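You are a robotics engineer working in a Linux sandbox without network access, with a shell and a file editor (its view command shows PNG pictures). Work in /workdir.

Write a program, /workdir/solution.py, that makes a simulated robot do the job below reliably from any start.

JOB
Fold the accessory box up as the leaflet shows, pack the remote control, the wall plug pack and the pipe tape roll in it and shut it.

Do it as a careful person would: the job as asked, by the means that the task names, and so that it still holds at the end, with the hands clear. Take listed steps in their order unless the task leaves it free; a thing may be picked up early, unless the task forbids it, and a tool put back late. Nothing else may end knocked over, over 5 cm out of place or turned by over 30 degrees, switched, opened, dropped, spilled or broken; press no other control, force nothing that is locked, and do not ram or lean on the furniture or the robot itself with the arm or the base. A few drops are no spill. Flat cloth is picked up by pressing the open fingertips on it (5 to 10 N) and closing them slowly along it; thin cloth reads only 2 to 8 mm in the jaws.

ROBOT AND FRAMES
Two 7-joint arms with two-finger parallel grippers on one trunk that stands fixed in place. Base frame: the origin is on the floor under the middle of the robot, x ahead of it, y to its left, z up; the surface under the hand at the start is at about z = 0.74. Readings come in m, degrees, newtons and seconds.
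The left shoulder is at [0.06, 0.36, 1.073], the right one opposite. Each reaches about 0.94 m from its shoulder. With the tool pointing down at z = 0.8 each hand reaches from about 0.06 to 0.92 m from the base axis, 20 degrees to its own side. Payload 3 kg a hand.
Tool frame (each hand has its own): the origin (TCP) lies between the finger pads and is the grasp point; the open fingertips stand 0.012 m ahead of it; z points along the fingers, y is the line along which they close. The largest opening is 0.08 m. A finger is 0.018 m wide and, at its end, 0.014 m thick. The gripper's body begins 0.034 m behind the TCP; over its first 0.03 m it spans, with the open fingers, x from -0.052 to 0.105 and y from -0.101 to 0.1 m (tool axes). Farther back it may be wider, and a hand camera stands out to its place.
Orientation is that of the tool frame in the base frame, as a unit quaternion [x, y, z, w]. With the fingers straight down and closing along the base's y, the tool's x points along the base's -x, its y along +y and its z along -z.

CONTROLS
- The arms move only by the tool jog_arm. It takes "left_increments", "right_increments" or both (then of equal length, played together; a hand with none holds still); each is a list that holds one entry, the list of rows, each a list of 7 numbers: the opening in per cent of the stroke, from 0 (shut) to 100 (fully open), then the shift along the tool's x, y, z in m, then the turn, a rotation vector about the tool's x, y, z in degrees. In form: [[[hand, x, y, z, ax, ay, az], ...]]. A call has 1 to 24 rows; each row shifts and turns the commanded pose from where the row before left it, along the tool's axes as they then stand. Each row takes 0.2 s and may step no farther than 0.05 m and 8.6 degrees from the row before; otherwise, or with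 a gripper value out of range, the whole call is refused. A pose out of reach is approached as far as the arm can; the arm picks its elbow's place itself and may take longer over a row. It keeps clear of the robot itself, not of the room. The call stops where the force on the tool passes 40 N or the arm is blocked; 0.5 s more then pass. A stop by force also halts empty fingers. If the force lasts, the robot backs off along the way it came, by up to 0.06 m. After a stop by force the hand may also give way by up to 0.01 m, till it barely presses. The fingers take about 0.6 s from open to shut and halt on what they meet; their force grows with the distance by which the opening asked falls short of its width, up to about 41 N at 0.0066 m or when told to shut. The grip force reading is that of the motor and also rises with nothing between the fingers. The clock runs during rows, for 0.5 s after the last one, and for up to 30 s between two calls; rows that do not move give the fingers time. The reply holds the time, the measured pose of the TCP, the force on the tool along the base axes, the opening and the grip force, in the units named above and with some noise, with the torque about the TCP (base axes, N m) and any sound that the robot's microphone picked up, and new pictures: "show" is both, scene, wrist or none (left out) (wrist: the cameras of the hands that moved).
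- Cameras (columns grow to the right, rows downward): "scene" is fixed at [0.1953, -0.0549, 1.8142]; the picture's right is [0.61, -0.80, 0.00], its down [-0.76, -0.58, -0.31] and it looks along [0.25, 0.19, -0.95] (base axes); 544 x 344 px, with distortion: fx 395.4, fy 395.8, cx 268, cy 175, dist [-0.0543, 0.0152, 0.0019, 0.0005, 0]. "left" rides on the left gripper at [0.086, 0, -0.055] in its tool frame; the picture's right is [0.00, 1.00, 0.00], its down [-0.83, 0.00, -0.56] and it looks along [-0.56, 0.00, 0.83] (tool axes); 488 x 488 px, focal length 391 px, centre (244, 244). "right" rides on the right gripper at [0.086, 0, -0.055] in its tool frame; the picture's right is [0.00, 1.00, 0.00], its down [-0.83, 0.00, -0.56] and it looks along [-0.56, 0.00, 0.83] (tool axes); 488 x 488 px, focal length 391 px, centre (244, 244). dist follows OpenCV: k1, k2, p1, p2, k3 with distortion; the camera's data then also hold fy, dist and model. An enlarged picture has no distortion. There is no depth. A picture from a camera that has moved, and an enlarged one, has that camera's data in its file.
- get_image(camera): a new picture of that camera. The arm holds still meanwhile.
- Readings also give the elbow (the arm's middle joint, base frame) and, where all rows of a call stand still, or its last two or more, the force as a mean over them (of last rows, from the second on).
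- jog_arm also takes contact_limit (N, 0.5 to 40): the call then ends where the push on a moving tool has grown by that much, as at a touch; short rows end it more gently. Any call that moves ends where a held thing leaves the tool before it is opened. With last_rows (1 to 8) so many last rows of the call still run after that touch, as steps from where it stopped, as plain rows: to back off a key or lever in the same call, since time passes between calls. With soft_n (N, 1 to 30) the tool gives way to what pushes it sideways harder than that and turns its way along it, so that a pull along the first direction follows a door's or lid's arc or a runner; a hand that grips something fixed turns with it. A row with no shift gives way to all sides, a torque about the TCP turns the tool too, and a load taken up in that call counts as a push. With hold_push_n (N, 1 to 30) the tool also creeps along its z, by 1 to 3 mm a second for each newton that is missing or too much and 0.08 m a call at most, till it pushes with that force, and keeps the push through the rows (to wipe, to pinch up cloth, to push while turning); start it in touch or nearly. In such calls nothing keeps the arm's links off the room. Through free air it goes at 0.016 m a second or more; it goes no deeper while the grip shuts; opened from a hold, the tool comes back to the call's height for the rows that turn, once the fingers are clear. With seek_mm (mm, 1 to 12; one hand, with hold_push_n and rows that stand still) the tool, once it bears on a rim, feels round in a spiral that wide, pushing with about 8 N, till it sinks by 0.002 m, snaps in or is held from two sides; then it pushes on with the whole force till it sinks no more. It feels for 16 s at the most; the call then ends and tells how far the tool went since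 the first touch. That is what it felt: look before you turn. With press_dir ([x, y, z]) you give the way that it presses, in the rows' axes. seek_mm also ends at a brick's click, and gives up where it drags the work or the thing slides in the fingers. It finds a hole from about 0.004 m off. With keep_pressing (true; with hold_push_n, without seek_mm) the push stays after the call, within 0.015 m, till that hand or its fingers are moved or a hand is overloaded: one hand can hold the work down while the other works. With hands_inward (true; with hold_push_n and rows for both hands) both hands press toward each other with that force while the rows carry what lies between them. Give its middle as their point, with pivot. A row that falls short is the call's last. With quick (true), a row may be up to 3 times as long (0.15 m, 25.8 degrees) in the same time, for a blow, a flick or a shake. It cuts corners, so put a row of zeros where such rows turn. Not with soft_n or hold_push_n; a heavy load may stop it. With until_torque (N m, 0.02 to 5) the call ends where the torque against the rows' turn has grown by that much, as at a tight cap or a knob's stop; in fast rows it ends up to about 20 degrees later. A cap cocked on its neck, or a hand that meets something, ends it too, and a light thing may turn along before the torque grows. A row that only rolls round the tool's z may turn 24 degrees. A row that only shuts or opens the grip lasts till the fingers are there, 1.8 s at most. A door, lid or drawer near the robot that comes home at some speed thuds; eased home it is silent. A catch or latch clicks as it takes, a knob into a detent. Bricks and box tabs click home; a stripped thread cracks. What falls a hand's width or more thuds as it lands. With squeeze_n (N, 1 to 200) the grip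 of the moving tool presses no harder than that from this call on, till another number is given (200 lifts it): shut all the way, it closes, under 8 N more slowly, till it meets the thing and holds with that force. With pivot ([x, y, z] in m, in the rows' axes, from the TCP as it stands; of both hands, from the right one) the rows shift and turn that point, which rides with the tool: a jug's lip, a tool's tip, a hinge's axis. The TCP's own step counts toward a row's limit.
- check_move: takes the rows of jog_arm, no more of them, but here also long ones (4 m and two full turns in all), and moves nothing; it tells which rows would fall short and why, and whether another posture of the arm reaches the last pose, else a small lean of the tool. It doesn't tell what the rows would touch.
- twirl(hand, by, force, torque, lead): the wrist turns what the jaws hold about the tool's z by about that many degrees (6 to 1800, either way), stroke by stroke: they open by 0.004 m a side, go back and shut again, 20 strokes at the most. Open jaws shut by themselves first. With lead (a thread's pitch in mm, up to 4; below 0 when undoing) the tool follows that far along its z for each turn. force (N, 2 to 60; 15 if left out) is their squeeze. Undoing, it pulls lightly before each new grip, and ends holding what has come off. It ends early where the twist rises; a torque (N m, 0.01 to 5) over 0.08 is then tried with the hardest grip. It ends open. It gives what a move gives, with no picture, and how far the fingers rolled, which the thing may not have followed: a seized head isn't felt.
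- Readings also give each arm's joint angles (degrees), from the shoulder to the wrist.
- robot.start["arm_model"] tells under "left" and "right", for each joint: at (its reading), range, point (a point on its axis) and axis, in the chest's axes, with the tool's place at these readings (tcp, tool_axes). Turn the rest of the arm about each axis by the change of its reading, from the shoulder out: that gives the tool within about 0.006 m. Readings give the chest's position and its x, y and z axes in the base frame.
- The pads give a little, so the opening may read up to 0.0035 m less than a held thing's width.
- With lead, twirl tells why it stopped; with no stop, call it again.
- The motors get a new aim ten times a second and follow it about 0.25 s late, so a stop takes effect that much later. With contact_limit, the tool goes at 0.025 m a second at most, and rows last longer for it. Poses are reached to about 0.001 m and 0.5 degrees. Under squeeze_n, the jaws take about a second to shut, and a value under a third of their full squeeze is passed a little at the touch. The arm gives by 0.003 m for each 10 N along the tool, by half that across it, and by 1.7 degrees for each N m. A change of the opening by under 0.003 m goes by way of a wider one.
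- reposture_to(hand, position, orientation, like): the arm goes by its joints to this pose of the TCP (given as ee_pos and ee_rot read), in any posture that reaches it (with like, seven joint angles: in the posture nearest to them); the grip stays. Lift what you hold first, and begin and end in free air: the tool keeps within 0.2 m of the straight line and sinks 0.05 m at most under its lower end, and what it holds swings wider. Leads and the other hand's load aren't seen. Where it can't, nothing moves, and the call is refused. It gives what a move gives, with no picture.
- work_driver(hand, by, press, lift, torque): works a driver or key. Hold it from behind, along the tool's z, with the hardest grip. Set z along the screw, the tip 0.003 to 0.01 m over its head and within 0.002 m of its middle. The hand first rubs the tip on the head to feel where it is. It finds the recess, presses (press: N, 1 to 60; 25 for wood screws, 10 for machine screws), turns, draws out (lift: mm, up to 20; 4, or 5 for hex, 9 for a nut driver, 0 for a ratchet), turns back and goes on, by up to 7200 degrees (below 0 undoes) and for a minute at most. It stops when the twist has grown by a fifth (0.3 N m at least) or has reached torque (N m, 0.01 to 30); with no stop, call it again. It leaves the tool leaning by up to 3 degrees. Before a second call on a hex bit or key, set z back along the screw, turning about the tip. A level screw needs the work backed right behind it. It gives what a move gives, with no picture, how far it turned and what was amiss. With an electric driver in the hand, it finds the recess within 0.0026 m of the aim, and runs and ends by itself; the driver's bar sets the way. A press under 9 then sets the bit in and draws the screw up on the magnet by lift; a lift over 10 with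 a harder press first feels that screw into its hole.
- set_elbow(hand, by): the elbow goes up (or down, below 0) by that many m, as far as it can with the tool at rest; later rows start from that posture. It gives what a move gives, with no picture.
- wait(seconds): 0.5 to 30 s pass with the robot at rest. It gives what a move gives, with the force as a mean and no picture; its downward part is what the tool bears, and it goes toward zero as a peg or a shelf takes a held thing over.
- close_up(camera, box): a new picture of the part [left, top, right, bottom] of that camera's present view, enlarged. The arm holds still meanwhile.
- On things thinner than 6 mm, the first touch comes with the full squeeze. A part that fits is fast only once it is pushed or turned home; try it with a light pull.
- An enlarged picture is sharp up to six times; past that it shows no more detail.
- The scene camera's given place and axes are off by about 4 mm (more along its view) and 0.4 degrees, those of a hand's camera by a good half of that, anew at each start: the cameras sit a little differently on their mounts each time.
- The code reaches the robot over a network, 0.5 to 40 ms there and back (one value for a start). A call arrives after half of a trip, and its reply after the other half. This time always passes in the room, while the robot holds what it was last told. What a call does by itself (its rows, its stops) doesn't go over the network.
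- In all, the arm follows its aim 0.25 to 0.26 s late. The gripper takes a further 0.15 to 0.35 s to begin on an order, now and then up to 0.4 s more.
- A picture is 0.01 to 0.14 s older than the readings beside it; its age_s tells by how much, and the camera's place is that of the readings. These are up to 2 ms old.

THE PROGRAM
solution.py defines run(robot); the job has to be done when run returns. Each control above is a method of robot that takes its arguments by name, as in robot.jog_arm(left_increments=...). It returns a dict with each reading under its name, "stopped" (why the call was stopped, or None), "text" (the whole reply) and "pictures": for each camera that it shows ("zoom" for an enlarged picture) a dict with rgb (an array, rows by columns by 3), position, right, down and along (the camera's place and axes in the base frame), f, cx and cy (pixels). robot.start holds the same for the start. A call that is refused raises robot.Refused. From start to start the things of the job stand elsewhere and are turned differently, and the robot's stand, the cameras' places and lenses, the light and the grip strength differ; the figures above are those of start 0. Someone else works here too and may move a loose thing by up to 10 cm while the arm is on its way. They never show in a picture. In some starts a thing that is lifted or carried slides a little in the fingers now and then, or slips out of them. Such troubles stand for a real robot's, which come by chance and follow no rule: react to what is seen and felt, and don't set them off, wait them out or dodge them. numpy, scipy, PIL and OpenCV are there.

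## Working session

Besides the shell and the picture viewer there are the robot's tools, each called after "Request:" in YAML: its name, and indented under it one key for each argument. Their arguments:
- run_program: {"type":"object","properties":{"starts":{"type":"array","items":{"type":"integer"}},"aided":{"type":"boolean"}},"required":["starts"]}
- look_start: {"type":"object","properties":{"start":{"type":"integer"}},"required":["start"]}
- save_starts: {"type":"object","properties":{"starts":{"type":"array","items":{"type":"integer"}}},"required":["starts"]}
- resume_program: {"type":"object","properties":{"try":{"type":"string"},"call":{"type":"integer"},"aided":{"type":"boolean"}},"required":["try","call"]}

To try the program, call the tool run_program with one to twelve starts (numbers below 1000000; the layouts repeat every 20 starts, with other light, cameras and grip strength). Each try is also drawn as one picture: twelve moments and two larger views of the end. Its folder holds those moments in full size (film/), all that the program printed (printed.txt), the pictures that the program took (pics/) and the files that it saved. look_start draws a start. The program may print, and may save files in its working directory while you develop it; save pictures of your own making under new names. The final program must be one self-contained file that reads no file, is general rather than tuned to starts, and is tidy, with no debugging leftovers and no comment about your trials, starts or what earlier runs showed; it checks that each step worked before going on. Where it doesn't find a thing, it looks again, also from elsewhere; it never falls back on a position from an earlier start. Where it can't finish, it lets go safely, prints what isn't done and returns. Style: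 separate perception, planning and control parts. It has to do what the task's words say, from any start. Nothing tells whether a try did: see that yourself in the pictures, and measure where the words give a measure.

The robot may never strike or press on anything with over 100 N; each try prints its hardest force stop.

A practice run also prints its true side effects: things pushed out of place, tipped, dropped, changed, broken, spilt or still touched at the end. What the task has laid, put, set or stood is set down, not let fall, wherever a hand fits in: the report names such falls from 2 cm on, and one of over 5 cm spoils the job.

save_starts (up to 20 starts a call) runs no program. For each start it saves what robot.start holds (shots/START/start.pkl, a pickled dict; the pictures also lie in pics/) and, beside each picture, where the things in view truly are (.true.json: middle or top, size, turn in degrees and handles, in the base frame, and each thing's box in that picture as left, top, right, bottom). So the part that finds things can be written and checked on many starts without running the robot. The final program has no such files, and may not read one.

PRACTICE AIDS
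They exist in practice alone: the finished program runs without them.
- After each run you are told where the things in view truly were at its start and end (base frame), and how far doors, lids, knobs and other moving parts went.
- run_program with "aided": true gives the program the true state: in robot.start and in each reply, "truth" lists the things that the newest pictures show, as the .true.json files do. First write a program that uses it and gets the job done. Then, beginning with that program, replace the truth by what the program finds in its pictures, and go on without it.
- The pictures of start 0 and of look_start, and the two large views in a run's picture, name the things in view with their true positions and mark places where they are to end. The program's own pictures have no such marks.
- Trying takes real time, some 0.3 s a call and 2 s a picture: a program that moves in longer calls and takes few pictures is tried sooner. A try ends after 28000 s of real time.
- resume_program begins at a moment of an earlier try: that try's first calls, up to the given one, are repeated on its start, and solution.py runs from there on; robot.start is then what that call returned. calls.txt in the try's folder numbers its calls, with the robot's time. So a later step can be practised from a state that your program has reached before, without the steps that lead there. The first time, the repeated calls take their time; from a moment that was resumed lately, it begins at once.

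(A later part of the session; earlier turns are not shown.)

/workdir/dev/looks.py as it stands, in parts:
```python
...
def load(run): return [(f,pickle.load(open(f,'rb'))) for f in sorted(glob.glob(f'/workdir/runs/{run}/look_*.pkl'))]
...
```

```bash
cd /workdir/dev; sed -n 381,729p src/50_fold.py
```

```text
    def fold_ears(self, side):
        front, back = f'{HAND[side]} front ear', f'{HAND[side]} back ear'
        self.hold(-side)
        if not self.is_folded(front, EAR):
            self.fold_front_ear(side)
        if not self.is_folded(back, EAR):
            self.fold_back_ear(side)
        self.verify({front: EAR, back: EAR}, 'back wall', 'lid')

    def fold_front_ear(self, side, final=163.0):
        self.jump(side, moved(at_front_ear(side, -12), w=114), NEAR_POSTURE)
        self.go({side: [moved(at_front_ear(side, -12), w=74), at_front_ear(side, -12)]})
        self.go({side: [at_front_ear(side, angle) for angle in steps(-12, final, 10)]}, 50)
        self.arms.rest(3.5)
        way_back = [at_front_ear(side, angle) for angle in steps(final, 70, 20)]
        self.go({side: way_back + [moved(way_back[-1], w=64)]}, STEADY)

    def fold_back_ear(self, side, final=160.0, pitch=8.0):
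        slope = self.folds['back wall'] - pitch
        self.make_room(250, 22)
        self.jump(side, moved(at_back_ear(side, -20, slope), v=side * 90, w=45), SIDEWAYS_POSTURE)
        self.go({side: at_back_ear(side, -20, slope), -side: self.tipping(pitch)})
        self.go({side: [at_back_ear(side, angle, slope) for angle in steps(-20, final, 8)]}, 50)
        self.arms.rest(3.5)
        self.go({side: [at_back_ear(side, 110, slope), peg(side, (12, side * 128, 50), attitude(side, away=-5)),
                        peg(side, (0, side * 180, 120), attitude(side))]}, STEADY)
        self.set_down()
        self.drag(self.place)

    # -- side walls ------------------------------------------------------------------------------------

    def fold_side_wall(self, side):
        self.hold(-side)
        if not self.is_locked(side):
            self.lock_side_wall(side)
        self.note_side_wall(side, LOCKED_SIDE)
        self.verify({f'{HAND[side]} outer wall': SIDE_WALL, 'back wall': UPRIGHT_WALL}, 'lid')

    def lock_side_wall(self, side):
        if self.folds[f'{HAND[side]} wall top'] < CURLED_SIDE['wall top']:
            self.raise_side_flap(side)
            way = rolling_straight_flap(side)
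        else:
            self.reach_for_curled_flap(side)
            way = rolling_curled_flap(side)
        self.note_side_wall(side, CURLED_SIDE)
        try:
            self.roll_inner_wall(side, way)
            self.press_tabs_home(side)
        except Failed:
            self.lift_off(side)
            raise
        self.arms.jaws(side, 26)
        self.go({side: [astride_side_wall(side, 90), moved(astride_side_wall(side, CLEAR), v=side * 70)]})
        self.go({-side: self.tipping(0)}, 20)

    def raise_side_flap(self, side):
        """The box is tipped so that a finger gets under the flap, and is set down on that finger."""
        def lift(last):
            self.go({side: [under_side_flap(side, angle) for angle in steps(17.5, last, 4)]}, 60)
        beside = beside_box(side, -47, 256, 30)
        self.jump(side, beside_box(side, -47, 270, 130), RAISING_POSTURE)
        self.go({side: beside, -side: [self.tipping(pitch) for pitch in steps(0, 40, 8)]}, 2 * STEADY)
        self.go({side: under_side_flap(side, 17.5)}, STEADY)
        self.set_down()
        self.arms.bear(self.box, -side, (0, 0, 11), within=4)
        if self.folds['back wall'] < 78:
            lift(60)
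            way = [beside_box(side, -47, 265, 70), beside_box(side, 0, 255, 150)]
            self.go({side: [under_side_flap(side, 45), under_side_flap(side, 30), *way,
                            behind_wing(side, 60, 190), behind_wing(side, 60)]})
            self.go({side: [behind_wing(side, slope) for slope in steps(60, 99, 8)]}, STEADY)
            self.arms.rest(3)
            self.go({side: [behind_wing(side, 70), behind_wing(side, 70, 190)]}, STEADY)
            self.go({side: [*way[::-1], beside, under_side_flap(side, 17.5)]})
        lift(85)
        self.go({side: [straddling(side, 137, 104, opening, 15) for opening in (14, 28, 42, 56)]})

    def reach_for_curled_flap(self, side):
        start = rolling_curled_flap(side)[0]
        self.jump(side, moved(start, w=80), upright_posture(0))
        self.go({side: start}, STEADY)
        self.arms.bear(self.box, -side, (0, 0, 11), within=4)

    def roll_inner_wall(self, side, way_over):
        """One finger leads the inner wall over and down while the other comes behind the outer wall."""
        self.go({side: way_over}, 60)
        self.go({side: straddling(side, 56, 56, 56, 15)}, 40)
        self.arms.bear(self.box, -side, (0, 0, 3))
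        self.arms.insist(self.box, side, closing_on_side_wall(side), 20)

    def press_tabs_home(self, side):
        self.arms.clicked = False
        for opening in (8.3, 9.0, 8.3, 9.5, 8.0, 9.0):
            try:
                if self.squeeze_side_wall(side):
                    self.press_wall_top(side, opening)
            except Stopped:
                self.arms.insist(self.box, -side, self.tipping(0), 10)
            self.arms.unload(self.box, side, 1, 20)
            if self.arms.clicked:
                return
        raise Failed(f'the tabs of the {HAND[side]} wall did not click')

    def squeeze_side_wall(self, side):
        """Tells whether the jaws could be shut on the doubled wall; rising eases its tabs over the floor."""
        arms = self.arms
        arms.insist(self.box, side, [astride_side_wall(side, 26, opening) for opening in (12, 3, 0, 0, 0)], 20)
        for w in (28, 30, 31, 32, 33, 34):
            if 10 < arms.width(side) < 40:
                arms.insist(self.box, side, [astride_side_wall(side, w, 0)] * 5, 10)
        if not 7 < arms.width(side) < 40:
            raise Failed(f'the {HAND[side]} inner wall does not hang between the jaws')
        return arms.width(side) < 12

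    def press_wall_top(self, side, opening):
        """The jaws keep the tabs over their slots while the palm presses the wall's top down till they click."""
        arms, box = self.arms, self.box
        arms.jaws(side, opening)
        arms.shift(box, side, (0, 0, min(-8.0, 23 - arms.aim(side, box).tip[2])), 6, pause=3)
        for push in (20, 27, 32):
            if not arms.clicked:
                arms.bear(box, side, (0, 0, push), within=4, speed=5, until_click=True)
            if not arms.clicked:
                arms.insist(box, side, [moved(arms.aim(side, box), u) for u in (-2.5, 2.5, 0, 0, 0)], 6)
            if arms.tip(side, box)[2] < 22 and push > 20:
                break

    # -- wings and lid ---------------------------------------------------------------------------------

    def fold_wing(self, side):
        def sweep(angles, speed):
            self.go({side: [at_wing(side, angle) for angle in angles],
                     -side: [self.tipping(wing_pitch(angle)) for angle in angles]}, speed)
        self.hold(-side)
        self.jump(side, moved(at_wing(side, -20), v=side * 90), SIDEWAYS_POSTURE)
        self.go({side: at_wing(side, -20)})
        sweep(steps(-20, 180, 8), 50)
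        self.arms.rest(2)
        sweep(steps(180, 75, 15), STEADY)
        self.go({side: peg(side, (0, side * 190, 160), attitude(side)), -side: self.tipping(0)})
        self.verify({f'{HAND[side]} wing': WING}, 'lid')

    def open_lid(self):
        if not (self.is_folded('lid', LID_BACK) and self.is_folded('tuck', TUCK_BENT)):
            self.bend_lid_back(self.first_side)
        if self.holder:
            self.drag(self.place)
            self.release()
        self.verify({'lid': LID_BACK, 'tuck': TUCK_BENT})

    def bend_lid_back(self, side, last=-8.0):
        """Bends the lid back by its tuck flap, which folds the flap too."""
        def tuck(lid):
            return np.interp(lid, (last, first), (last + 100, first + self.folds['tuck']))
        first = LID_UP - 7 + min(0.0, self.folds['lid'] + 7)
        self.hold(-side)
        self.make_room(300)
        above = on_tuck(side, first, tuck(first), 85)._replace(opening=FULL_OPENING)
        self.jump(side, moved(above, v=side * 100), HOLDING_POSTURE)
        self.go({side: [above, on_tuck(side, first, tuck(first))]})
        self.arms.jaws(side, 0, rows=6)
        self.check_hold(side, 'tuck flap')
        self.go({side: [on_tuck(side, lid, tuck(lid)) for lid in steps(first, last, 6)]}, 60)
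        self.arms.rest(3.5)
        self.go({side: [on_tuck(side, lid, tuck(last)) for lid in steps(last, LID_WIDE, 8)]}, STEADY)
        self.arms.jaws(side, 40)
        above = on_tuck(side, LID_WIDE, tuck(last), 85)
        self.go({side: [above, moved(above, v=side * 150)]})
        self.folds.update({'lid': LID_BACK.rest, 'tuck': TUCK_BENT.rest})

    # -- accessories -----------------------------------------------------------------------------------

    def best_grasp(self, name, spot, for_packing):
        """The grasp to use, and by how much it is crowded."""
        return min(((grasp, crowding(grasp, spot, self.arms.shoulder(grasp.side), self.far_limit))
                    for grasp in grasps(name, spot, for_packing)), key=lambda choice: choice[1])

    def pick_up(self, name, for_packing):
        """Lifts an accessory clear of the table, looking at it once more from just above."""
        arms = self.arms
        for _ in range(6):
            planned = self.spots[name]
            grasp, _ = self.best_grasp(name, planned, for_packing)
            side, level = grasp.side, Frame(planned.origin)
            self.go_to_lookout(-side)
            arms.reposture(level, side, over_item(grasp, 130), upright_posture(grasp.spin))
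            arms.move(level, {side: over_item(grasp, 70, FULL_OPENING)})
            spot = self.eyes.find_item([arms.pictures()], name, planned, 130)
            if spot and spot.distance(planned) < 15 and abs(wrap(spot.yaw - planned.yaw, 180)) < 10:
                level = Frame(spot.origin, wrap(spot.yaw - planned.yaw, 180))
                if self.close_on(Load(name, grasp, level)):
                    return
            arms.jaws(side, FULL_OPENING)
            arms.move(level, {side: over_item(grasp, 130)})
            self.spots[name] = spot or self.seek(name)
        raise Failed(f'the {name} could not be picked up')

    def close_on(self, load):
        """Grips and lifts an accessory, and tells whether it came along."""
        arms, (name, grasp, level) = self.arms, load
        arms.move(level, {grasp.side: over_item(grasp, 38)})
        if arms.touch(level, grasp.side, over_item(grasp, grip_height(name)), SLOW, 6):
            return False
        arms.jaws(grasp.side, 0, rows=6)
        try:
            for lift, speed in ((14, 40), (30, STEADY)):
                if self.has_item(grasp):
                    arms.move(level, {grasp.side: over_item(grasp, grip_height(name) + lift)}, speed)
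        except Slipped:
            return False
        self.load = load if self.has_item(grasp) else None
        return bool(self.load)

    def has_item(self, grasp):
        return abs(self.arms.width(grasp.side) - grasp.width) < 4

    def lay_aside(self):
        """Lays the carried accessory down far out on its side of the table."""
        arms, (name, grasp, level) = self.arms, self.load
        side, low = grasp.side, grip_height(name)
        spot = parking_spot(self.spots[name], [self.spots[other] for other in self.spots if other != name], self.place,
                            lambda free: self.best_grasp(name, free, True)[1])
        level = Frame(spot.origin, level.yaw)
        arms.move(level, {side: over_item(grasp, arms.tip(side, level)[2])}, 1.5 * STEADY)
        arms.move(level, {side: over_item(grasp, low + 12)}, STEADY)
        arms.touch(level, side, over_item(grasp, low - 1), 6, 3)
        self.load, self.spots[name] = None, spot
        arms.jaws(side, FULL_OPENING)
        arms.move(level, {side: over_item(grasp, 130)})

    def pack(self, name):
        if not self.is_packed(name):
            self.put_in_box(name)
            self.look_from_above('lid')
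            if not self.is_packed(name):
                raise Failed(f'the {name} is not seen in the box')
        del self.spots[name]

    def is_packed(self, name, least_u=12 - HALF_DEPTH):
        """Whether the pictures that were just taken show an accessory inside the box."""
        spot = self.eyes.find_item([self.arms.reply], name, self.box.shifted(w=CARD), 90)
        if not spot:
            return False
        u, v, _ = self.box.to_local(spot.origin)
        return least_u < u < HALF_DEPTH - 12 and abs(v) < HALF_WIDTH - 20

    def put_in_box(self, name):
        arms = self.arms
        if self.best_grasp(name, self.spots[name], True)[1] > 0:
            self.pick_up(name, False)
            self.lay_aside()
        self.pick_up(name, True)
        grasp = self.load.grasp
        way_over, way_in, way_down, way_out = packing_ways(grasp.side, name)
        self.go({grasp.side: way_over}, 0.7 * FAST)
        if self.look() > 10:
            self.go({grasp.side: way_over[-1]}, STEADY)
        self.go({grasp.side: way_in}, 50)
        arms.touch(self.box, grasp.side, way_down, 15, 5)
        self.load = None
        arms.jaws(grasp.side, grasp.width + 5)
        self.go({grasp.side: way_out}, 1.5 * STEADY)

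    def shake_down(self, side, pitch=40.0):
        """Tips the box so that the remote control slides to the back wall."""
        self.hold(side)
        self.make_room(280)
        self.go({side: [self.tipping(angle) for angle in steps(0, pitch, 8)]}, 60)
        self.set_down()
        self.drag(self.place)
        self.release()
        self.look_from_above()
        if not self.is_packed(REMOTE, least_u=30):
            raise Failed(f'the {REMOTE} does not lie at the back wall')

    # -- shutting --------------------------------------------------------------------------------------

    def bring_lid_forward(self, side):
        if not self.is_folded('lid', LID_FORWARD):
            self.push_lid_over(side)
        self.verify({'lid': LID_FORWARD, 'tuck': TUCK_BENT})

    def push_lid_over(self, side, last=142.0):
        """Pushes the open lid over by its tuck flap, so that it comes to rest leaning forward."""
        first = LID_UP + self.folds['lid']
        upright = max(first, 80.0)
        if first < 70:
            self.hold(-side)
            self.drag(self.place)
        start = astride_tuck(side, first)
        self.jump(side, moved(start, v=side * 100, w=60), HOLDING_POSTURE)
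        self.go({side: [moved(start, w=60), start]})
        self.go({side: [behind_tuck(side, slope) for slope in steps(first - 5, upright, 5)]}, 50)
        self.release()
        self.go_to_lookout(-side)
        self.go({side: [behind_tuck(side, slope) for slope in steps(upright, last, 5)]}, 50)
        self.arms.rest(3)
        self.go({side: [behind_tuck(side, slope, 70) for slope in steps(last, 100, 6)]
                 + [moved(behind_tuck(side, 100, 70), w=60)]}, STEADY)

    def shut_lid(self, side):
        """One hand draws the lid down and backs the box, the other steers the tuck flap behind the front wall."""
        arms, other = self.arms, -side
        waiting = away_from_tuck(other)[-1]
        self.jump(other, waiting, NEAR_POSTURE)
        self.jump(side, moved(claw(side, 85, 30), w=90), HOLDING_POSTURE)
        self.go({side: claw(side, 85), other: waiting})
        self.go({side: [claw(side, gape) for gape in steps(85, 34, 5)]}, 50)
        self.go({other: [before_tuck(other, 32, 50, 30), before_tuck(other, 32, 50, 8)]}, STEADY)
        self.go({other: [before_tuck(other, 32, bend) for bend in steps(50, 114, 5)]}, 30)
        for gape, bend in ((28, 112), (25, 110), (22, 106)):
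            self.go({side: claw(side, gape + 2), other: before_tuck(other, gape, bend)}, 15)
        if sum(arms.force(hand, self.box)[2] for hand in HAND) > 12:
            raise Failed('the tuck flap landed on the front wall')
        arms.shift(self.box, other, (-25, 0, 10), 40)
        self.go({other: away_from_tuck(other)})
        self.go({side: [claw(side, gape, np.interp(gape, (0, 24), (22, 40))) for gape in steps(24, -3, 3)]}, 20)
        arms.rest(4)
        self.go({side: moved(claw(side, 0, 22), w=60)}, STEADY)
        self.verify({'lid': LID_SHUT, 'tuck': TUCK_IN})


def run(robot):
    job = Job(robot)
    tasks = [('folding the front wall', job.fold_front_wall),
             ('folding the back wall', job.fold_back_wall),
             ('folding in the first two ears', lambda: job.fold_ears(-job.first_side)),
             ('folding in the other two ears', lambda: job.fold_ears(job.first_side)),
             ('locking the first side wall', lambda: job.fold_side_wall(job.first_side)),
             ('locking the other side wall', lambda: job.fold_side_wall(-job.first_side)),
             ('folding the first lid wing', lambda: job.fold_wing(-job.first_side)),
             ('folding the other lid wing', lambda: job.fold_wing(job.first_side)),
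             ('folding the tuck flap', job.open_lid),
             (f'packing the {REMOTE}', lambda: job.pack(REMOTE)),
             (f'making room beside the {REMOTE}', lambda: job.shake_down(LEFT)),
             (f'packing the {PLUGS}', lambda: job.pack(PLUGS)),
             (f'packing the {TAPE}', lambda: job.pack(TAPE)),
             ('bringing the lid forward', lambda: job.bring_lid_forward(LEFT)),
             ('shutting the lid', lambda: job.shut_lid(LEFT))]
    for index, (title, task) in enumerate(tasks):
        try:
            job.attempt(task)
        except Failed as trouble:
            job.let_go()
            print(f'Gave up {title}: {trouble}. Not done: {", ".join(title for title, _ in tasks[index:])}.')
            return
    print('The box is folded, packed and shut.')
```

```bash
cd /workdir/dev; cat src/40_control.py; cat mk.sh; ls ../runs/047_start82 | head -30; ls ../runs/047_start82/film
```

```text
# ======================================================================================================
# Control
# ======================================================================================================

ROW_TIME = 0.2
ROWS_PER_CALL = 24
YIELD = 0.45            # mm that a hand gives for each newton
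FAST, STEADY, SLOW, CREEP = 220.0, 80.0, 25.0, 4.5


class Stopped(Failed):
    """A move ended before its last pose."""


class Slipped(Stopped):
    """A move ended because the jaws lost what they had."""


def solve_joints(model, chest, pose, seed):
    """Joint angles near the seed at which an arm has its tool at the pose; all in degrees."""
    points, axes = np.array(model['point']) + chest, np.array(model['axis'])
    low, high = (np.array(model['range']) + (3, -3)).T
    joints = np.array(seed, float)
    for _ in range(100):
        rotation, offset, lines = np.eye(3), np.zeros(3), []
        for point, axis, angle in zip(points, axes, joints - model['at']):
            lines.append((rotation @ point + offset, rotation @ axis))
            step = Rotation.from_rotvec(axis * angle, degrees=True).as_matrix()
            rotation, offset = rotation @ step, offset + rotation @ (point - step @ point)
        tcp = rotation @ (model['tcp'] + chest) + offset
        askew = Rotation.from_matrix(pose.axes @ (rotation @ np.transpose(model['tool_axes'])).T).as_rotvec()
        error = np.r_[pose.position - tcp, 0.3 * askew]
        if np.linalg.norm(error) < 3e-4:
            break
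        jacobian = np.array([np.r_[np.cross(axis, tcp - point), 0.3 * axis] for point, axis in lines]).T
        change = np.degrees(jacobian.T @ np.linalg.solve(jacobian @ jacobian.T + 1e-4 * np.eye(6), error))
        joints = np.clip(joints + change * min(1.0, 17.0 / np.abs(change).max()), low, high)
    return joints


class Arms:
    """Moves both hands through aims that are given in a frame, and keeps the newest readings."""

    def __init__(self, robot):
        self.robot = robot
        self.reply = robot.start
        self.models = robot.start['arm_model']
        self.chest = np.array(robot.start['chest position'])
        self.command = {side: self.measured(side) for side in HAND}
        self.trail = {side: [self.command[side]] for side in HAND}
        self.clicked = False

    def measured(self, side):
        name = HAND[side]
        return Pose(np.array(self.reply[name + '_ee_pos']),
                    Rotation.from_quat(self.reply[name + '_ee_rot']).as_matrix(), self.width(side))

    def width(self, side):
        return 1000 * self.reply[HAND[side] + '_gripper_width']

    def force(self, side, frame):
        """The force on the tool along the frame's axes."""
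        name = HAND[side]
        return np.array(self.reply.get(name + '_mean force', self.reply[name + '_ft_force'])) @ frame.axes

    def tip(self, side, frame):
        return frame.aim(self.measured(side)).tip

    def aim(self, side, frame):
        return frame.aim(self.command[side])

    def shoulder(self, side):
        return self.chest + self.models[HAND[side]]['point'][1]

    def slack(self, frame, side, aims, seed):
        """How many degrees the elbow could still bend at the tightest of the aims."""
        model = self.models[HAND[side]]
        return model['range'][3][1] - max(solve_joints(model, self.chest, frame.pose(aim), seed)[3] for aim in aims)

    def move(self, frame, paths, speed=FAST, turn_rate=42.0, **options):
        """Plays the paths (an aim or a list of aims for each side) together; speed is in mm/s."""
        paths = {side: [frame.pose(aim) for aim in ([path] if isinstance(path, Aim) else path)]
                 for side, path in paths.items()}
        track = self._interpolate(paths, speed * ROW_TIME / 1000, turn_rate * ROW_TIME)
        for first in range(0, len(track), ROWS_PER_CALL):
            rows = {side: [] for side in paths}
            for poses in track[first:first + ROWS_PER_CALL]:
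                for side, pose in poses.items():
                    rows[side].append(self._row(self.command[side], pose))
                    self.trail[side].append(pose)
                    self.command[side] = pose
            self._call('jog_arm', **{HAND[side] + '_increments': [rows[side]] for side in rows}, **options)
            self._check([side for side in paths if np.any(np.abs(np.array(rows[side])[:, 1:]) > 1e-9)], speed)

    def insist(self, frame, side, path, speed=FAST, **options):
        """A move of jaws that work on springy card, which may come and go between them."""
        for _ in range(3):
            try:
                return self.move(frame, {side: path}, speed, **options)
            except Slipped:
                path = path if isinstance(path, Aim) else path[-1]
        return self.move(frame, {side: path}, speed, **options)

    def touch(self, frame, side, path, speed, limit):
        """Moves till the hand meets something, and tells whether it did."""
        try:
            self.move(frame, {side: path}, speed, contact_limit=limit)
        except Slipped:
            raise
        except Stopped:
            if not self.reply['stopped']:
                raise
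            return True
        return False

    def shift(self, frame, side, by, speed=SLOW, pause=0):
        """Shifts a hand; over a pause of so many rows the force on it is read as a mean."""
        self.insist(frame, side, [moved(self.aim(side, frame), *by)] * (1 + pause), speed)

    def settle(self, frame, side, tip, speed=SLOW):
        """Takes out what a free hand's fingertips are off the given place."""
        self.shift(frame, side, np.asarray(tip, float) - self.tip(side, frame), speed)

    def bear(self, frame, side, wanted, within=3.0, speed=10.0, until_click=False):
        """Shifts a hand that is in touch till the force on it is the wanted one."""
        for _ in range(5):
            missing = np.asarray(wanted, float) - self.force(side, frame)
            if np.linalg.norm(missing) < within or until_click and self.clicked:
                return
            self.shift(frame, side, np.clip(-0.75 * YIELD * missing, -8, 8), speed, pause=3)

    def unload(self, frame, side, rise, speed=15.0):
        """Lets a hand give way to the force on it and rise a little."""
        self.shift(frame, side, self.force(side, frame) * YIELD + (0, 0, rise), speed)

    def jaws(self, side, opening, rows=3):
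        self.insist(ROOM, side, [self.aim(side, ROOM)._replace(opening=opening)] * rows)

    def reposture(self, frame, side, aim, seed):
        pose = frame.pose(aim)
        like = solve_joints(self.models[HAND[side]], self.chest, pose, seed)
        self._call('reposture_to', hand=HAND[side], position=pose.position.tolist(), like=like.tolist(),
                   orientation=Rotation.from_matrix(pose.axes).as_quat().tolist())
        self.command[side] = pose._replace(opening=self.command[side].opening)
        self.trail[side] = [self.command[side]]
        self._check([side])

    def back_out(self, side, height):
        """Takes a hand back along the way it came, never downward, till its fingertips are above the height."""
        way = [ROOM.aim(self.measured(side))._replace(opening=None)]
        for aim in self._way_back(side):
            if way[-1].tip[2] > 1000 * height:
                break
            way.append(moved(aim, w=max(0.0, way[-1].tip[2] - aim.tip[2])))
        way.append(moved(way[-1], w=max(0.0, 1000 * height - way[-1].tip[2])))
        self.insist(ROOM, side, way, STEADY)

    def rest(self, seconds=0.5):
        self._call('wait', seconds=seconds)

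    def pictures(self):
        """The reply that holds a picture of each camera, taken with both hands at rest."""
        self.move(ROOM, {side: [self.aim(side, ROOM)] * 2 for side in HAND}, show='both')
        return self.reply

    def _way_back(self, side):
        """The aims that a hand has passed, from where it stands backward."""
        here = self.measured(side).position
        for pose in reversed(self.trail[side]):
            if np.linalg.norm(pose.position - here) > 0.008:
                here = pose.position
                yield ROOM.aim(pose)._replace(opening=None)

    def _call(self, control, **arguments):
        try:
            self.reply = getattr(self.robot, control)(**arguments)
        except self.robot.Refused as refusal:
            raise Failed(f'the robot refused a move: {refusal}') from refusal
        self.clicked = self.clicked or 'click' in self.reply['text']

    def _check(self, sides, speed=0.0):
        """Raises Stopped where the call was stopped or a hand settles farther off than its load and speed explain."""
        if self.reply['stopped']:
            self._accept(HAND)
            raise (Slipped if 'left the tool' in self.reply['stopped'] else Stopped)(self.reply['stopped'])
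        if not all(self._arrived(side, 2.5) for side in sides):
            self.rest()
        short = [side for side in sides if not self._arrived(side, 5 + speed / 50)]
        if short:
            self._accept(short)
            raise Stopped(f'the {HAND[short[0]]} hand fell short of its aim')

    def _arrived(self, side, within):
        now, command = self.measured(side), self.command[side]
        off = 1000 * np.linalg.norm(now.position - command.position)
        askew = np.degrees(Rotation.from_matrix(now.axes.T @ command.axes).magnitude())
        return off < within + 0.7 * np.linalg.norm(self.reply[HAND[side] + '_ft_force']) and askew < 4.0

    def _accept(self, sides):
        """Takes the measured poses for the commanded ones, as the robot does after a stop; the trails end there."""
        for side in sides:
            now = self.command[side] = self.measured(side)._replace(opening=self.command[side].opening)
            gaps = [np.linalg.norm(pose.position - now.position) + 0.05 * np.linalg.norm(pose.axes - now.axes)
                    for pose in self.trail[side][-ROWS_PER_CALL - 1:]]
            self.trail[side][int(np.argmin(gaps)) - len(gaps):] = [now]

    def _interpolate(self, paths, stride, swing):
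        last = {side: self.command[side] for side in paths}
        track = []
        for index in range(max(map(len, paths.values()))):
            goals = {side: path[min(index, len(path) - 1)] for side, path in paths.items()}
            turns = {side: Rotation.from_matrix(last[side].axes.T @ goal.axes).as_rotvec()
                     for side, goal in goals.items()}
            length = max(max(np.linalg.norm(goal.position - last[side].position) / stride,
                             np.degrees(np.linalg.norm(turns[side])) / swing) for side, goal in goals.items())
            count = max(1, int(np.ceil(length - 1e-6)))
            for share in np.arange(1, count + 1) / count:
                track.append({side: Pose(last[side].position + share * (goal.position - last[side].position),
                                         last[side].axes @ Rotation.from_rotvec(share * turns[side]).as_matrix(),
                                         last[side].opening if goal.opening is None else goal.opening)
                              for side, goal in goals.items()})
            last = track[-1]
        return track

    @staticmethod
    def _row(before, after):
        shift = before.axes.T @ (after.position - before.position)
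        swing = Rotation.from_matrix(before.axes.T @ after.axes).as_rotvec(degrees=True)
        return [float(np.clip(100 * after.opening / FULL_OPENING, 0, 100)), *shift.tolist(), *swing.tolist()]


#!/bin/bash
# mk.sh stub|eyes|final [extra]
cd /workdir/dev/src
case $1 in
stub) cat 10_geometry.py 20_truth.py 30_plan.py 40_control.py 50_fold.py 90_dev.py $2 > /workdir/solution.py;;
eyes) cat 10_geometry.py 20_truth.py 25_eyes.py 30_plan.py 40_control.py 50_fold.py 90_dev.py $2 > /workdir/solution.py;;
final) cat 10_geometry.py 25_eyes.py 30_plan.py 40_control.py 50_fold.py > /workdir/solution.py;;
esac
calls.txt
film
film.png
log.txt
look_004.pkl
look_007.pkl
look_010.pkl
look_018.pkl
look_024.pkl
look_029.pkl
look_044.pkl
look_048.pkl
look_078.pkl
look_081.pkl
look_110.pkl
look_131.pkl
look_152.pkl
look_180.pkl
look_209.pkl
look_218.pkl
look_233.pkl
look_250.pkl
look_254.pkl
look_261.pkl
look_268.pkl
look_271.pkl
look_282.pkl
look_285.pkl
look_292.pkl
look_299.pkl
00_0s.png
01_101s.png
02_256s.png
03_557s.png
04_665s.png
05_736s.png
06_782s.png
07_819s.png
08_856s.png
09_903s.png
10_939s.png
11_975s.png
```

```bash
cd /workdir/dev; ls ../runs/047_start82 | grep look_3; python - <<'E'
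import pickle, cv2, numpy as np
d=pickle.load(open('../runs/047_start82/look_334.pkl','rb'))
print(type(d), d.keys() if hasattr(d,'keys') else len(d))
E
cat src/90_dev.py | sed -n 1,127p
```

```text
look_302.pkl
look_319.pkl
look_323.pkl
look_329.pkl
look_334.pkl
look_341.pkl
look_348.pkl
look_355.pkl
look_362.pkl
look_373.pkl
look_377.pkl
look_384.pkl
look_391.pkl
look_398.pkl
<class 'dict'> dict_keys(['reply', 'where', 'box', 'folds', 'holder', 'models', 'spots'])


# ---- DEV: logging and dumps (not part of the final file) ----
import sys, pickle, traceback
DEV = {'job': None, 'n': 0, 'last': None, 'every': True}
_init, _take, _pictures, _attempt, _run, _look, _item = Job.__init__, Arms._call, Arms.pictures, Job.attempt, run, Job.look, Eyes.find_item


def dev_log(text, loud=False):
    if loud:
        print(text)
    if DEV['job'] is None or type(DEV['job'].arms.robot).__name__ != 'Fake':
        with open('log.txt', 'a') as f:
            f.write(text + '\n')


def dev_where():
    f, out = sys._getframe(), []
    while f:
        if isinstance(f.f_locals.get('self'), Job) and f.f_code.co_name not in ('go', 'jump', 'attempt', 'lift', 'sweep', 'dev_attempt', 'dev_step', 'dev_look', 'look_from_above', 'look', 'verify'):
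            out.append(f'{f.f_code.co_name}:{f.f_lineno - f.f_code.co_firstlineno}')
        f = f.f_back
    return out


def dev_init(self, robot):
    _init(self, robot)
    DEV['job'] = self


def dev_take(self, control, **arguments):
    before = {s: self.measured(s) for s in HAND}
    _take(self, control, **arguments)
    reply = self.reply
    job, T, where = DEV['job'], dev_truth(reply), dev_where()
    DEV['n'] += 1
    text = f"{DEV['n']:3d} {reply['time']:5.1f} {'<'.join(where[:2])}"
    frame = job.box
    short = lambda k: ''.join(w[0] for w in k.split())
    state = {}
    if 'accessory box' in T:
        b = T['accessory box']
        state['box'] = str(np.round(frame.to_local(b['centre'])).astype(int).tolist()).replace(' ', '') + f"y{wrap(dev_box(T).yaw - frame.yaw):.0f}" + (f"t{b['tilt']}" if b['tilt'] else '')
    for k, v in sorted(T.items()):
        if 'now' in v:
            state[short(k)] = f"={round(v['now'])}"
        elif k in ITEMS:
            state[short(k)] = str(np.round((frame if np.abs(frame.to_local(v['centre'])).max() < 150 else ROOM).to_local(v['centre'])).astype(int).tolist()).replace(' ', '') + f"y{v['yaw']:.0f}" + (f"t{v['tilt']}" if v.get('tilt') else '')
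    last = DEV['last'] = DEV['last'] or {}
    text += ' ' + ' '.join(k + v for k, v in state.items() if last.get(k, '=0') != v)
    last.update(state)
    for s in HAND:
        now = self.measured(s)
        if np.linalg.norm(now.position - before[s].position) > 0.0004 or abs(now.opening - before[s].opening) > 1 or np.linalg.norm(self.force(s, frame)) > 4:
            text += f" | {HAND[s][0]} {np.round(self.tip(s, frame), 1).tolist()} F{np.round(self.force(s, frame)).astype(int).tolist()} o{self.width(s):.1f}".replace(', ', ',')
            text += ' q' + ','.join(f'{x:.0f}' for x in reply[HAND[s] + '_joint angles'])
    if 'heard' in reply['text']:
        text += ' HEARD' + reply['text'].split('heard')[1][:60].split('\n')[0]
    if reply['stopped']:
        text += ' STOPPED ' + reply['stopped'][:90]
    dev_log(text, type(self.robot).__name__ == 'Fake' and DEV['every'])


def dev_pictures(self):
    reply = _pictures(self)
    job = DEV['job']
    if type(self.robot).__name__ != 'Fake':
        pickle.dump({'reply': {k: v for k, v in reply.items()}, 'where': dev_where(), 'box': (job.box.origin, job.box.yaw), 'folds': dict(job.folds),
                     'holder': job.holder, 'models': self.models, 'spots': {k: (v.origin, v.yaw) for k, v in job.spots.items()}},
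                    open(f"look_{DEV['n']:03d}.pkl", 'wb'))
    return reply


def dev_attempt(self, step, **k):
    def dev_step():
        try:
            return step()
        except Failed as e:
            dev_log(f"!!! FAIL {DEV['n']} {[x.name for x in traceback.extract_tb(e.__traceback__) if hasattr(Job, x.name)][-2:]} {str(e)[:100]}", True)
            raise
    return _attempt(self, dev_step, **k)


def dev_look(self, expected=()):
    try:
        return _look(self, expected)
    finally:
        T = dev_truth(self.arms.reply)
        text = f"{DEV['n']:3d} SEEN fit {DEV.get('fit', 1):.2f} " + ' '.join(
            f"{''.join(w[0] for w in k.split())} {self.folds[k]:.0f}/" + (f"{T[k]['now']:.0f}" if k in T else '?') for k in expected)
        if 'accessory box' in T:
            text += f" err {np.round(self.box.to_local(T['accessory box']['centre'])[:2], 1).tolist()} {wrap(dev_box(T).yaw - self.box.yaw):.1f}"
        dev_log(text)


def dev_item(self, replies, name, near, reach=None):
    spot = _item(self, replies, name, near, reach)
    t = dev_truth(replies[-1]).get(name) or dev_truth(replies[0]).get(name)
    dev_log(f"{DEV['n']:3d} ITEM {name} like {DEV.get('like', 1):.2f} " + (str(np.round(spot.to_local(t['centre'])[:2], 1).tolist()) if spot and t else str(spot and np.round(spot.origin, 3))))
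    return spot


def run(robot):
    if type(robot).__name__ == 'Fake':
        type(robot).tag = property(lambda s: ([w.split(':')[0] for w in dev_where() if w.split(':')[0] not in ('pin',)] or [''])[0])
    try:
        _run(robot)
    except Exception as e:
        dev_log(f"!!! ENDED {DEV['n']} {repr(e)[:130]} {[f'{x.name}:{x.lineno}' for x in traceback.extract_tb(e.__traceback__)][-6:]}", True)
        if type(robot).__name__ != 'Fake':
            DEV['job'].arms.pictures()


Job.__init__, Arms._call, Arms.pictures, Job.attempt, Job.look, Eyes.find_item = dev_init, dev_take, dev_pictures, dev_attempt, dev_look, dev_item
if hasattr(Eyes, '_align'):
    _align, _match = Eyes._align, match_item

    def dev_align(self, *a, **k):
        out = _align(self, *a, **k)
        DEV['fit'] = out[2]
        return out

    def match_item(*a, **k):
        out = _match(*a, **k)
        DEV['like'] = max(out[0], DEV.get('like', 0)) if a[-1] == 0.5 else 0
        return out
    Eyes._align = dev_align
```

```bash
cd /workdir/dev; cat src/25_eyes.py
```

```text
# ======================================================================================================
# Perception
# ======================================================================================================

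CARD_TINT = 0.22            # card is redder than the table by more than this, as a log of red over blue
MOUNT_ERROR = np.array([2.5, 2.5, 3.5, 0.25, 0.25, 0.25])       # of a hand's camera: mm, then degrees
LEAST_FIT, LEAST_EDGE, LEAST_LIKENESS = 0.6, 0.33, 0.61         # to take the box, a flap or an accessory as seen
OPPONENT_COLOURS = np.array([(0.33, 1.4, 0.4), (0.33, -1.4, 0.4), (0.33, 0, -0.8)], np.float32)

# Points along the panels' outlines, in the flat blank: the panel's index, the place, the way along the outline.
Rim = namedtuple('Rim', 'panel point along')


def blank_rim(spacing=7.0):
    samples = []
    for index, panel in enumerate(PANELS.values()):
        for start, end in zip(panel.outline, np.roll(panel.outline, -1, axis=0)):
            length = np.linalg.norm(end - start)
            count = max(1, round(length / spacing))
            samples += [(index, start + (end - start) * share, (end - start) / length)
                        for share in (np.arange(count) + 0.5) / count]
    return Rim(*map(np.array, zip(*samples)))


RIM = blank_rim()


def hand_spheres(reply, name):
    """Centres and radii (m) of spheres that enclose a hand and its forearm."""
    tcp, axes = np.array(reply[name + '_ee_pos']), Rotation.from_quat(reply[name + '_ee_rot']).as_matrix()
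    half = 500 * reply[name + '_gripper_width']
    spheres = [(0, sign * (half + y), z, radius) for sign in (-1, 1)
               for y, z, radius in ((7, 4, 16), (9, -10, 17), (14, -26, 19))]
    spheres += [(0, y, z, 30) for y in range(-80, 81, 20) for z in (-55, -80)]
    spheres += [(-35, 0, -62, 30), (50, 0, -65, 25), (86, 0, -55, 24), (0, 0, -125, 58), (0, 0, -170, 68)]
    spheres = np.array(spheres, float) / 1000
    forearm = np.linspace(tcp - 0.22 * axes[:, 2], reply[name + '_elbow'], 8)
    return np.vstack([tcp + spheres[:, :3] @ axes.T, forearm]), np.r_[spheres[:, 3], np.full(len(forearm), 0.085)]


def pick(image, pixels):
    """The values of an image at pixels between its own; pixels is an array of rows of (column, row)."""
    pixels = np.clip(pixels, -1000, 2000).astype(np.float32)
    return cv2.remap(image, pixels.reshape(len(pixels), -1, 2), None, cv2.INTER_LINEAR).reshape(pixels.shape[:-1])


class View:
    """A picture of a hand's camera."""

    def __init__(self, reply, side, correction, neutral):
        picture = reply['pictures'][HAND[side]]
        self.side, self.rgb = side, picture['rgb']
        self.focal, self.centre = picture['f'], vec(picture['cx'], picture['cy'])
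        self.given = np.array(picture['position']), np.array([picture['right'], picture['down'], picture['along']])
        self.correct(correction)
        light = np.log(cv2.GaussianBlur(self.rgb.astype(np.float32), (0, 0), 0.7) + 8)
        self.shade = light.mean(axis=2)
        self.tint = light[..., 0] - light[..., 2]
        self.clear = self._clear_of_hands(reply)
        self.neutral = float(np.percentile(self.tint[self.clear > 0], 30)) if neutral is None else neutral
        self.card = np.clip((self.tint - self.neutral) / CARD_TINT * 2 - 2, -1, 1) * self.clear

    def correct(self, correction):
        """Takes the camera to sit off its given place and axes by that much."""
        position, axes = self.given
        self.position = position + correction[:3] @ axes / 1000
        self.axes = cv2.Rodrigues(np.radians(correction[3:]))[0] @ axes

    def project(self, points):
        local = (points - self.position) @ self.axes.T
        return self.centre + self.focal * local[..., :2] / np.maximum(local[..., 2:], 0.02)

    def aimed_at(self, height):
        """The point at that height which lies in the middle of the picture."""
        return self.position + self.axes[2] * (height - self.position[2]) / min(self.axes[2, 2], -0.3)

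    def _clear_of_hands(self, reply):
        clear = np.zeros(self.tint.shape, np.float32)
        clear[3:-3, 3:-3] = 1
        for name in HAND.values():
            for centre, radius in zip(*hand_spheres(reply, name)):
                depth = (centre - self.position) @ self.axes[2]
                if depth > 2.5 * radius:
                    column, row = self.project(centre)
                    cv2.circle(clear, (round(column), round(row)), round(1.15 * self.focal * radius / depth), 0, -1)
        return clear


class Shape:
    """The card as it would stand at a frame and with given fold angles."""

    def __init__(self, frame, folds):
        self.frame = frame
        self.places = list(panel_places(folds).values())[1:]

    def rim(self, chosen=slice(None), face=0.0):
        """Points of the rim, on the card's one or other face, in the base frame."""
        rotations, offsets = (np.array(part)[RIM.panel[chosen]] for part in zip(*self.places))
        points = RIM.point[chosen] + np.multiply.outer(face, (0, 0, MID_CARD))
        return self.frame.to_world(np.einsum('nij,nj->ni', rotations, points) + offsets)

    def across_rim(self, view):
        """Where the rim lies in a view, and the directions across it."""
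        rotations = np.array([rotation for rotation, _ in self.places])[RIM.panel]
        points = self.rim()
        pixels = view.project(points)
        along = view.project(points + np.einsum('nij,nj->ni', rotations, RIM.along) @ self.frame.axes.T / 1000) - pixels
        return pixels, along[:, ::-1] * (1, -1) / np.maximum(np.linalg.norm(along, axis=1, keepdims=True), 0.25)

    def mask(self, view, shrink=1, faces=(0,)):
        """The pixels of a view that the card covers."""
        mask = np.zeros(view.card[::shrink, ::shrink].shape, np.uint8)
        for panel, (rotation, offset) in zip(PANELS.values(), self.places):
            for face in faces:
                corners = self.frame.to_world((panel.outline + (0, 0, face * MID_CARD)) @ rotation.T + offset)
                cv2.fillPoly(mask, [np.round(view.project(corners) * 8 / shrink).astype(np.int32)], 1, shift=3)
        return mask

    def outline(self, view):
        """The rim's points that stand out against the background: their indices, faces and outward directions."""
        mask = self.mask(view, faces=(-1, 0, 1)).astype(np.float32)
        pixels, across = self.across_rim(view)
        outward = across * np.sign(pick(mask, pixels - 4 * across) - pick(mask, pixels + 4 * across))[:, None]
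        face = np.sign(np.sum((view.project(self.rim(face=np.ones(len(pixels)))) - pixels) * outward, axis=1))
        pixels = view.project(self.rim(face=face))
        seen = ((pick(mask, pixels + 1.7 * outward) < 0.3) & (pick(mask, pixels + 4 * outward) < 0.1)
                & (pick(mask, pixels - 3 * outward) > 0.9) & (pick(view.clear, pixels) > 0.9))
        return np.flatnonzero(seen), face[seen], outward[seen]

    def in_sight(self, view, points):
        """Which of the points no panel hides from the view."""
        eye, points = self.frame.to_local(view.position), self.frame.to_local(points)
        free = np.ones(len(points), bool)
        for panel, (rotation, offset) in zip(PANELS.values(), self.places):
            start, ends = (eye - offset) @ rotation - (0, 0, MID_CARD), (points - offset) @ rotation - (0, 0, MID_CARD)
            behind = (start[2] * ends[:, 2] < 0) & (abs(ends[:, 2]) > 2)
            hits = (start + (ends - start) * start[2] / np.where(behind, start[2] - ends[:, 2], 1)[:, None])[:, :2]
            free &= ~(behind & np.all((hits > panel.outline.min(0)[:2]) & (hits < panel.outline.max(0)[:2]), axis=1))
        return free


def bent(folds, names, changes):
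    return {**folds, **{name: folds[name] + change for name, change in zip(names, changes)}}


def overlap(views, shape):
    """How many more pixels of card than of background a shape covers."""
    return sum(4 * float(np.sum(view.card[::2, ::2] * shape.mask(view, 2))) for view in views)


def edge_strength(views, shape, name):
    """How well the pictures show an edge, with card on both sides of it, along the free rim of a panel."""
    panel, strengths = PANELS[name], []
    free = ((RIM.panel == list(PANELS).index(name))
            & (np.linalg.norm(np.cross(RIM.point - panel.hinge, panel.axis), axis=1) > 12))
    for view in views:
        pixels, across = (part[free] for part in shape.across_rim(view))
        profiles = pixels[:, None] + np.arange(-3, 4)[:, None] * across[:, None]
        strength = np.ptp(pick(view.shade, profiles), axis=1) * np.all(pick(view.card, profiles[:, ::6]) > 0, axis=1)
        strengths += list(strength[shape.in_sight(view, shape.rim(free)) & (pick(view.clear, pixels) > 0.9)])
    return np.sum(np.tanh(np.array(strengths) / 0.3)) / (len(strengths) + 4)


def card_edges(view, shape, reach):
    """Finds the card's edge within reach of a shape's outline.

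    Gives the outline's points that have an edge, with how far out it lies, and which of all points those are.
    """
    chosen, face, outward = shape.outline(view)
    if not len(chosen):
        return (chosen, face, outward, np.zeros(0)), np.zeros(0, bool)
    pixels = view.project(shape.rim(chosen, face))
    offsets = np.arange(-reach - 2, reach + 2.1, 0.5)
    profiles = pixels[:, None] + offsets[:, None] * outward[:, None]
    tint = np.minimum(pick(view.tint, profiles) - view.neutral, 3 * CARD_TINT)
    drop = (tint[:, :-6] - tint[:, 6:]) * pick(view.clear, profiles[:, 6:])
    best = np.argmax(drop * np.exp(-0.3 * (offsets[3:-3] / reach) ** 2), axis=1)
    near_best = abs(offsets[3:-3] - offsets[3 + best, None]) < 2.1
    peak = np.maximum(drop - 0.6 * drop.max(axis=1, keepdims=True), 0) * near_best
    found = (drop[np.arange(len(best)), best] > 0.6 * CARD_TINT) & (peak.sum(axis=1) > 0)
    offset = (peak @ offsets[3:-3])[found] / peak.sum(axis=1)[found]
    return (chosen[found], face[found], outward[found], np.sum(pixels * outward, axis=1)[found] + offset), found


def centred_grid(columns, rows, spacing):
    return np.meshgrid(*((np.arange(count) + 0.5 - count / 2) * spacing for count in (columns, rows)))


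def item_template(name, scale):
    """An accessory's top as it looks from above, with a margin of table; scale is in mm a pixel."""
    def patch(colour, u, v, width, length):
        image[(abs(across - u) < width / 2) & (abs(up - v) < length / 2)] = colour
    item, fine = ITEMS[name], 4
    columns, rows = (round((size + 8) / scale) for size in item[:2])
    across, up = centred_grid(columns * fine, rows * fine, scale / fine)
    image = np.full((*across.shape, 3), 150, np.float32)
    if name == REMOTE:
        patch((225, 225, 222), 0, 0.5, 42.5, item.length)
        patch((160, 178, 155), 0, 39, 34, 42.5)
        patch((115, 128, 112), 0, 39, 21, 13.5)
        for v in (5.3, -12.5, -30.5, -48.7):
            for u in (-9.5, 9.5):
                patch((205, 103, 54) if u < 0 < v else (158, 161, 170), u, v, 13, 8.2)
    elif name == PLUGS:
        image[:] = (105, 110, 125)
        patch((215, 215, 215), 0, 0, item.width, item.length)
        for place in ((0, 12.5, 60, 6.5), (0, 0, 60, 6.5), (-13, -12.7, 8, 11), (0, -12.7, 8, 4), (13, -12.7, 8, 11)):
            patch((125, 135, 160), *place)
    else:
        for radius, colour in ((item.width / 2, (205, 195, 165)), (14, (125, 90, 50)), (12.5, (65, 50, 35))):
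            image[np.hypot(across, up) < radius] = colour
    return cv2.resize(image, (columns, rows), interpolation=cv2.INTER_AREA)


def match_item(view, name, frame, reach, scale):
    """The best match of an accessory that lies turned like the frame and within reach of it: likeness and frame."""
    def detail(image):
        image = image @ OPPONENT_COLOURS
        return image - cv2.GaussianBlur(image, (0, 0), 8 / scale, borderType=cv2.BORDER_REPLICATE)
    blur = max(1.5, 0.6 * scale)
    template = detail(cv2.GaussianBlur(item_template(name, scale), (0, 0), blur / scale))
    half = round(reach / scale)
    u, v = centred_grid(template.shape[1] + 2 * half, template.shape[0] + 2 * half, scale)
    pixels = view.project(frame.to_world(np.dstack([u, v, np.full(u.shape, ITEMS[name].height)])))
    pixels = np.clip(pixels, -1000, 2000).astype(np.float32)
    smooth = cv2.GaussianBlur(view.rgb, (0, 0), blur * view.focal / 1000 / np.linalg.norm(view.position - frame.origin))
    top = cv2.remap(smooth, pixels, None, cv2.INTER_LINEAR, borderMode=cv2.BORDER_REPLICATE)
    likeness = cv2.matchTemplate(detail(top.astype(np.float32)), template, cv2.TM_CCOEFF_NORMED)
    window = np.full(template.shape[:2], 1 / template[..., 0].size, np.float32)
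    clear = cv2.matchTemplate(cv2.remap(view.clear, pixels, None, cv2.INTER_NEAREST), window, cv2.TM_CCORR)
    likeness[clear < 0.8] = 0
    _, best, _, (column, row) = cv2.minMaxLoc(likeness)
    return best, frame.shifted((column - half) * scale, (row - half) * scale)


class Eyes:
    """Finds the box and the accessories in the pictures of the two hand cameras."""

    def __init__(self):
        self.corrections = {side: np.zeros(6) for side in HAND}
        self.neutrals = dict.fromkeys(HAND)

    def views(self, replies):
        views = [View(reply, side, self.corrections[side], self.neutrals[side]) for reply in replies for side in HAND]
        self.neutrals = {view.side: view.neutral for view in views[:2]}
        return views

    def find_box(self, replies, near, folds, free=()):
        """Where the box stands and how the free panels are folded; it is sought near the frame, then everywhere."""
        views = self.views(replies)
        for search in (False, True):
            box, angles = self._cover(views, self._search(views, near, folds) if search else near, folds, free)
            box, angles, fit = self._align(views, box, angles, free)
            if fit > LEAST_FIT:
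                break
        else:
            raise Unseen('the box is not seen')
        for name in free:
            if 'ear' in name or 'wing' in name:
                strength, angle = max((edge_strength(views, Shape(box, {**angles, name: angle}), name), angle)
                                      for angle in np.arange(30.0, 124, 2))
                angles[name] = angle if strength > LEAST_EDGE else min(angles[name], 45.0)
        return box, angles

    def calibrate(self, replies, box, folds, leeway):
        """Corrects the cameras' mounts so that all pictures agree on the box, whose height has a leeway in mm."""
        return self._align(self.views(replies), box, folds, (), leeway)[0]

    def find_item(self, replies, name, near, reach=None):
        """The frame of an accessory that lies within reach (mm) of the given one, else anywhere in view; or None."""
        def likeness(match):
            return match[0] - 0.3 * np.linalg.norm(match[2].position - match[1].origin)
        matches = []
        for view in self.views(replies):
            middle = near.origin if reach else view.aimed_at(near.origin[2])
            matches += [(*match_item(view, name, Frame(middle, 90 + yaw), reach or 340, 2.5), view)
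                        for yaw in ([0] if name == TAPE else range(0, 360, 8))]
        best, spot, view = max(matches, key=likeness)
        for step, scale in ((3, 1.0), (1, 0.5)):
            turns = [0] if name == TAPE else step * np.arange(-2, 3)
            best, spot = max((match_item(view, name, spot.shifted(yaw=yaw), 6 * scale, scale) for yaw in turns),
                             key=lambda match: match[0])
        return spot if best > LEAST_LIKENESS else None

    @staticmethod
    def _search(views, near, folds):
        """The frame, out of a coarse grid over the table, at which the panels fall on most card."""
        points = np.array([(corner + 2 * panel.outline.mean(0)) / 3 @ rotation.T + offset for panel, (rotation, offset)
                           in zip(PANELS.values(), Shape(ROOM, folds).places) for corner in panel.outline])
        origins = np.array([(x, y, near.origin[2])
                            for x in np.arange(0.25, 0.68, 0.012) for y in np.arange(-0.26, 0.26, 0.012)])
        yaws = np.arange(-60, 61, 5)
        trials = (origins[:, None] + ROOM.shifted(yaw=yaw).to_world(points) for yaw in yaws)
        scores = [sum(pick(view.card, view.project(trial)).sum(axis=1) for view in views) for trial in trials]
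        best_yaw, best_origin = np.unravel_index(np.argmax(scores), np.shape(scores))
        return Frame(origins[best_origin], yaws[best_yaw])

    @staticmethod
    def _cover(views, box, folds, free):
        """Shifts and folds the shape, one freedom at a time, till it covers the most card."""
        def shape(values):
            return box.shifted(*values[:2], 0, values[2]), bent(folds, free, values[3:])

        def gain(values):
            return overlap(views, Shape(*shape(values))) - 3 * np.abs(values).sum()
        values = np.zeros(3 + len(free))
        for shift, swing, count in ((8, 8, 8), (8, 6, 3), (4, 4, 2), (4, 2, 2), (2, 2, 1), (2, 1, 1)):
            for index, step in enumerate(np.diag([shift, shift, shift / 3] + [swing] * len(free))):
                most = count if index > 2 else 2
                values = max((values + times * step for times in range(-most, most + 1)), key=gain)
        return shape(values)

    def _align(self, views, box, folds, free, leeway=None):
        """Fits the shape's outline to the card's edges, with leeway also its height and the cameras' mounts.

        Gives the frame, the fold angles and the share of the outline that lies on an edge.
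        """
        def shape(values):
            if leeway:
                for view in views:
                    view.correct(values[-12:-6] if view.side == LEFT else values[-6:])
            return box.shifted(*values[:2], values[-13] if leeway else 0, values[2]), bent(folds, free, values[3:])

        def gaps(values):
            card = Shape(*shape(values))
            return np.concatenate([np.sum(view.project(card.rim(chosen, face)) * outward, axis=1) - edge
                                   for view, (chosen, face, outward, edge) in zip(views, edges)])
        spread, values = np.r_[10, 10, 3, np.full(len(free), 5)], np.zeros(3 + len(free))
        if leeway:
            spread = np.r_[spread, leeway, MOUNT_ERROR, MOUNT_ERROR]
            values = np.r_[values, 0, self.corrections[LEFT], self.corrections[RIGHT]]
        for reach in (12, 8, 5, 3, 3):
            edges, found = zip(*(card_edges(view, Shape(*shape(values)), reach) for view in views))
            weights = 0.5 / np.sqrt(1 + (3 * gaps(values) / reach) ** 2)
            values = least_squares(lambda trial: np.r_[weights * gaps(trial), trial / spread], values,
                                   x_scale=spread, max_nfev=4).x
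        if leeway:
            self.corrections = {LEFT: values[-12:-6], RIGHT: values[-6:]}
        fit = np.sum(abs(gaps(values)) < 2.5) / max(30, sum(map(len, found)))
        return (*shape(values), fit)
```

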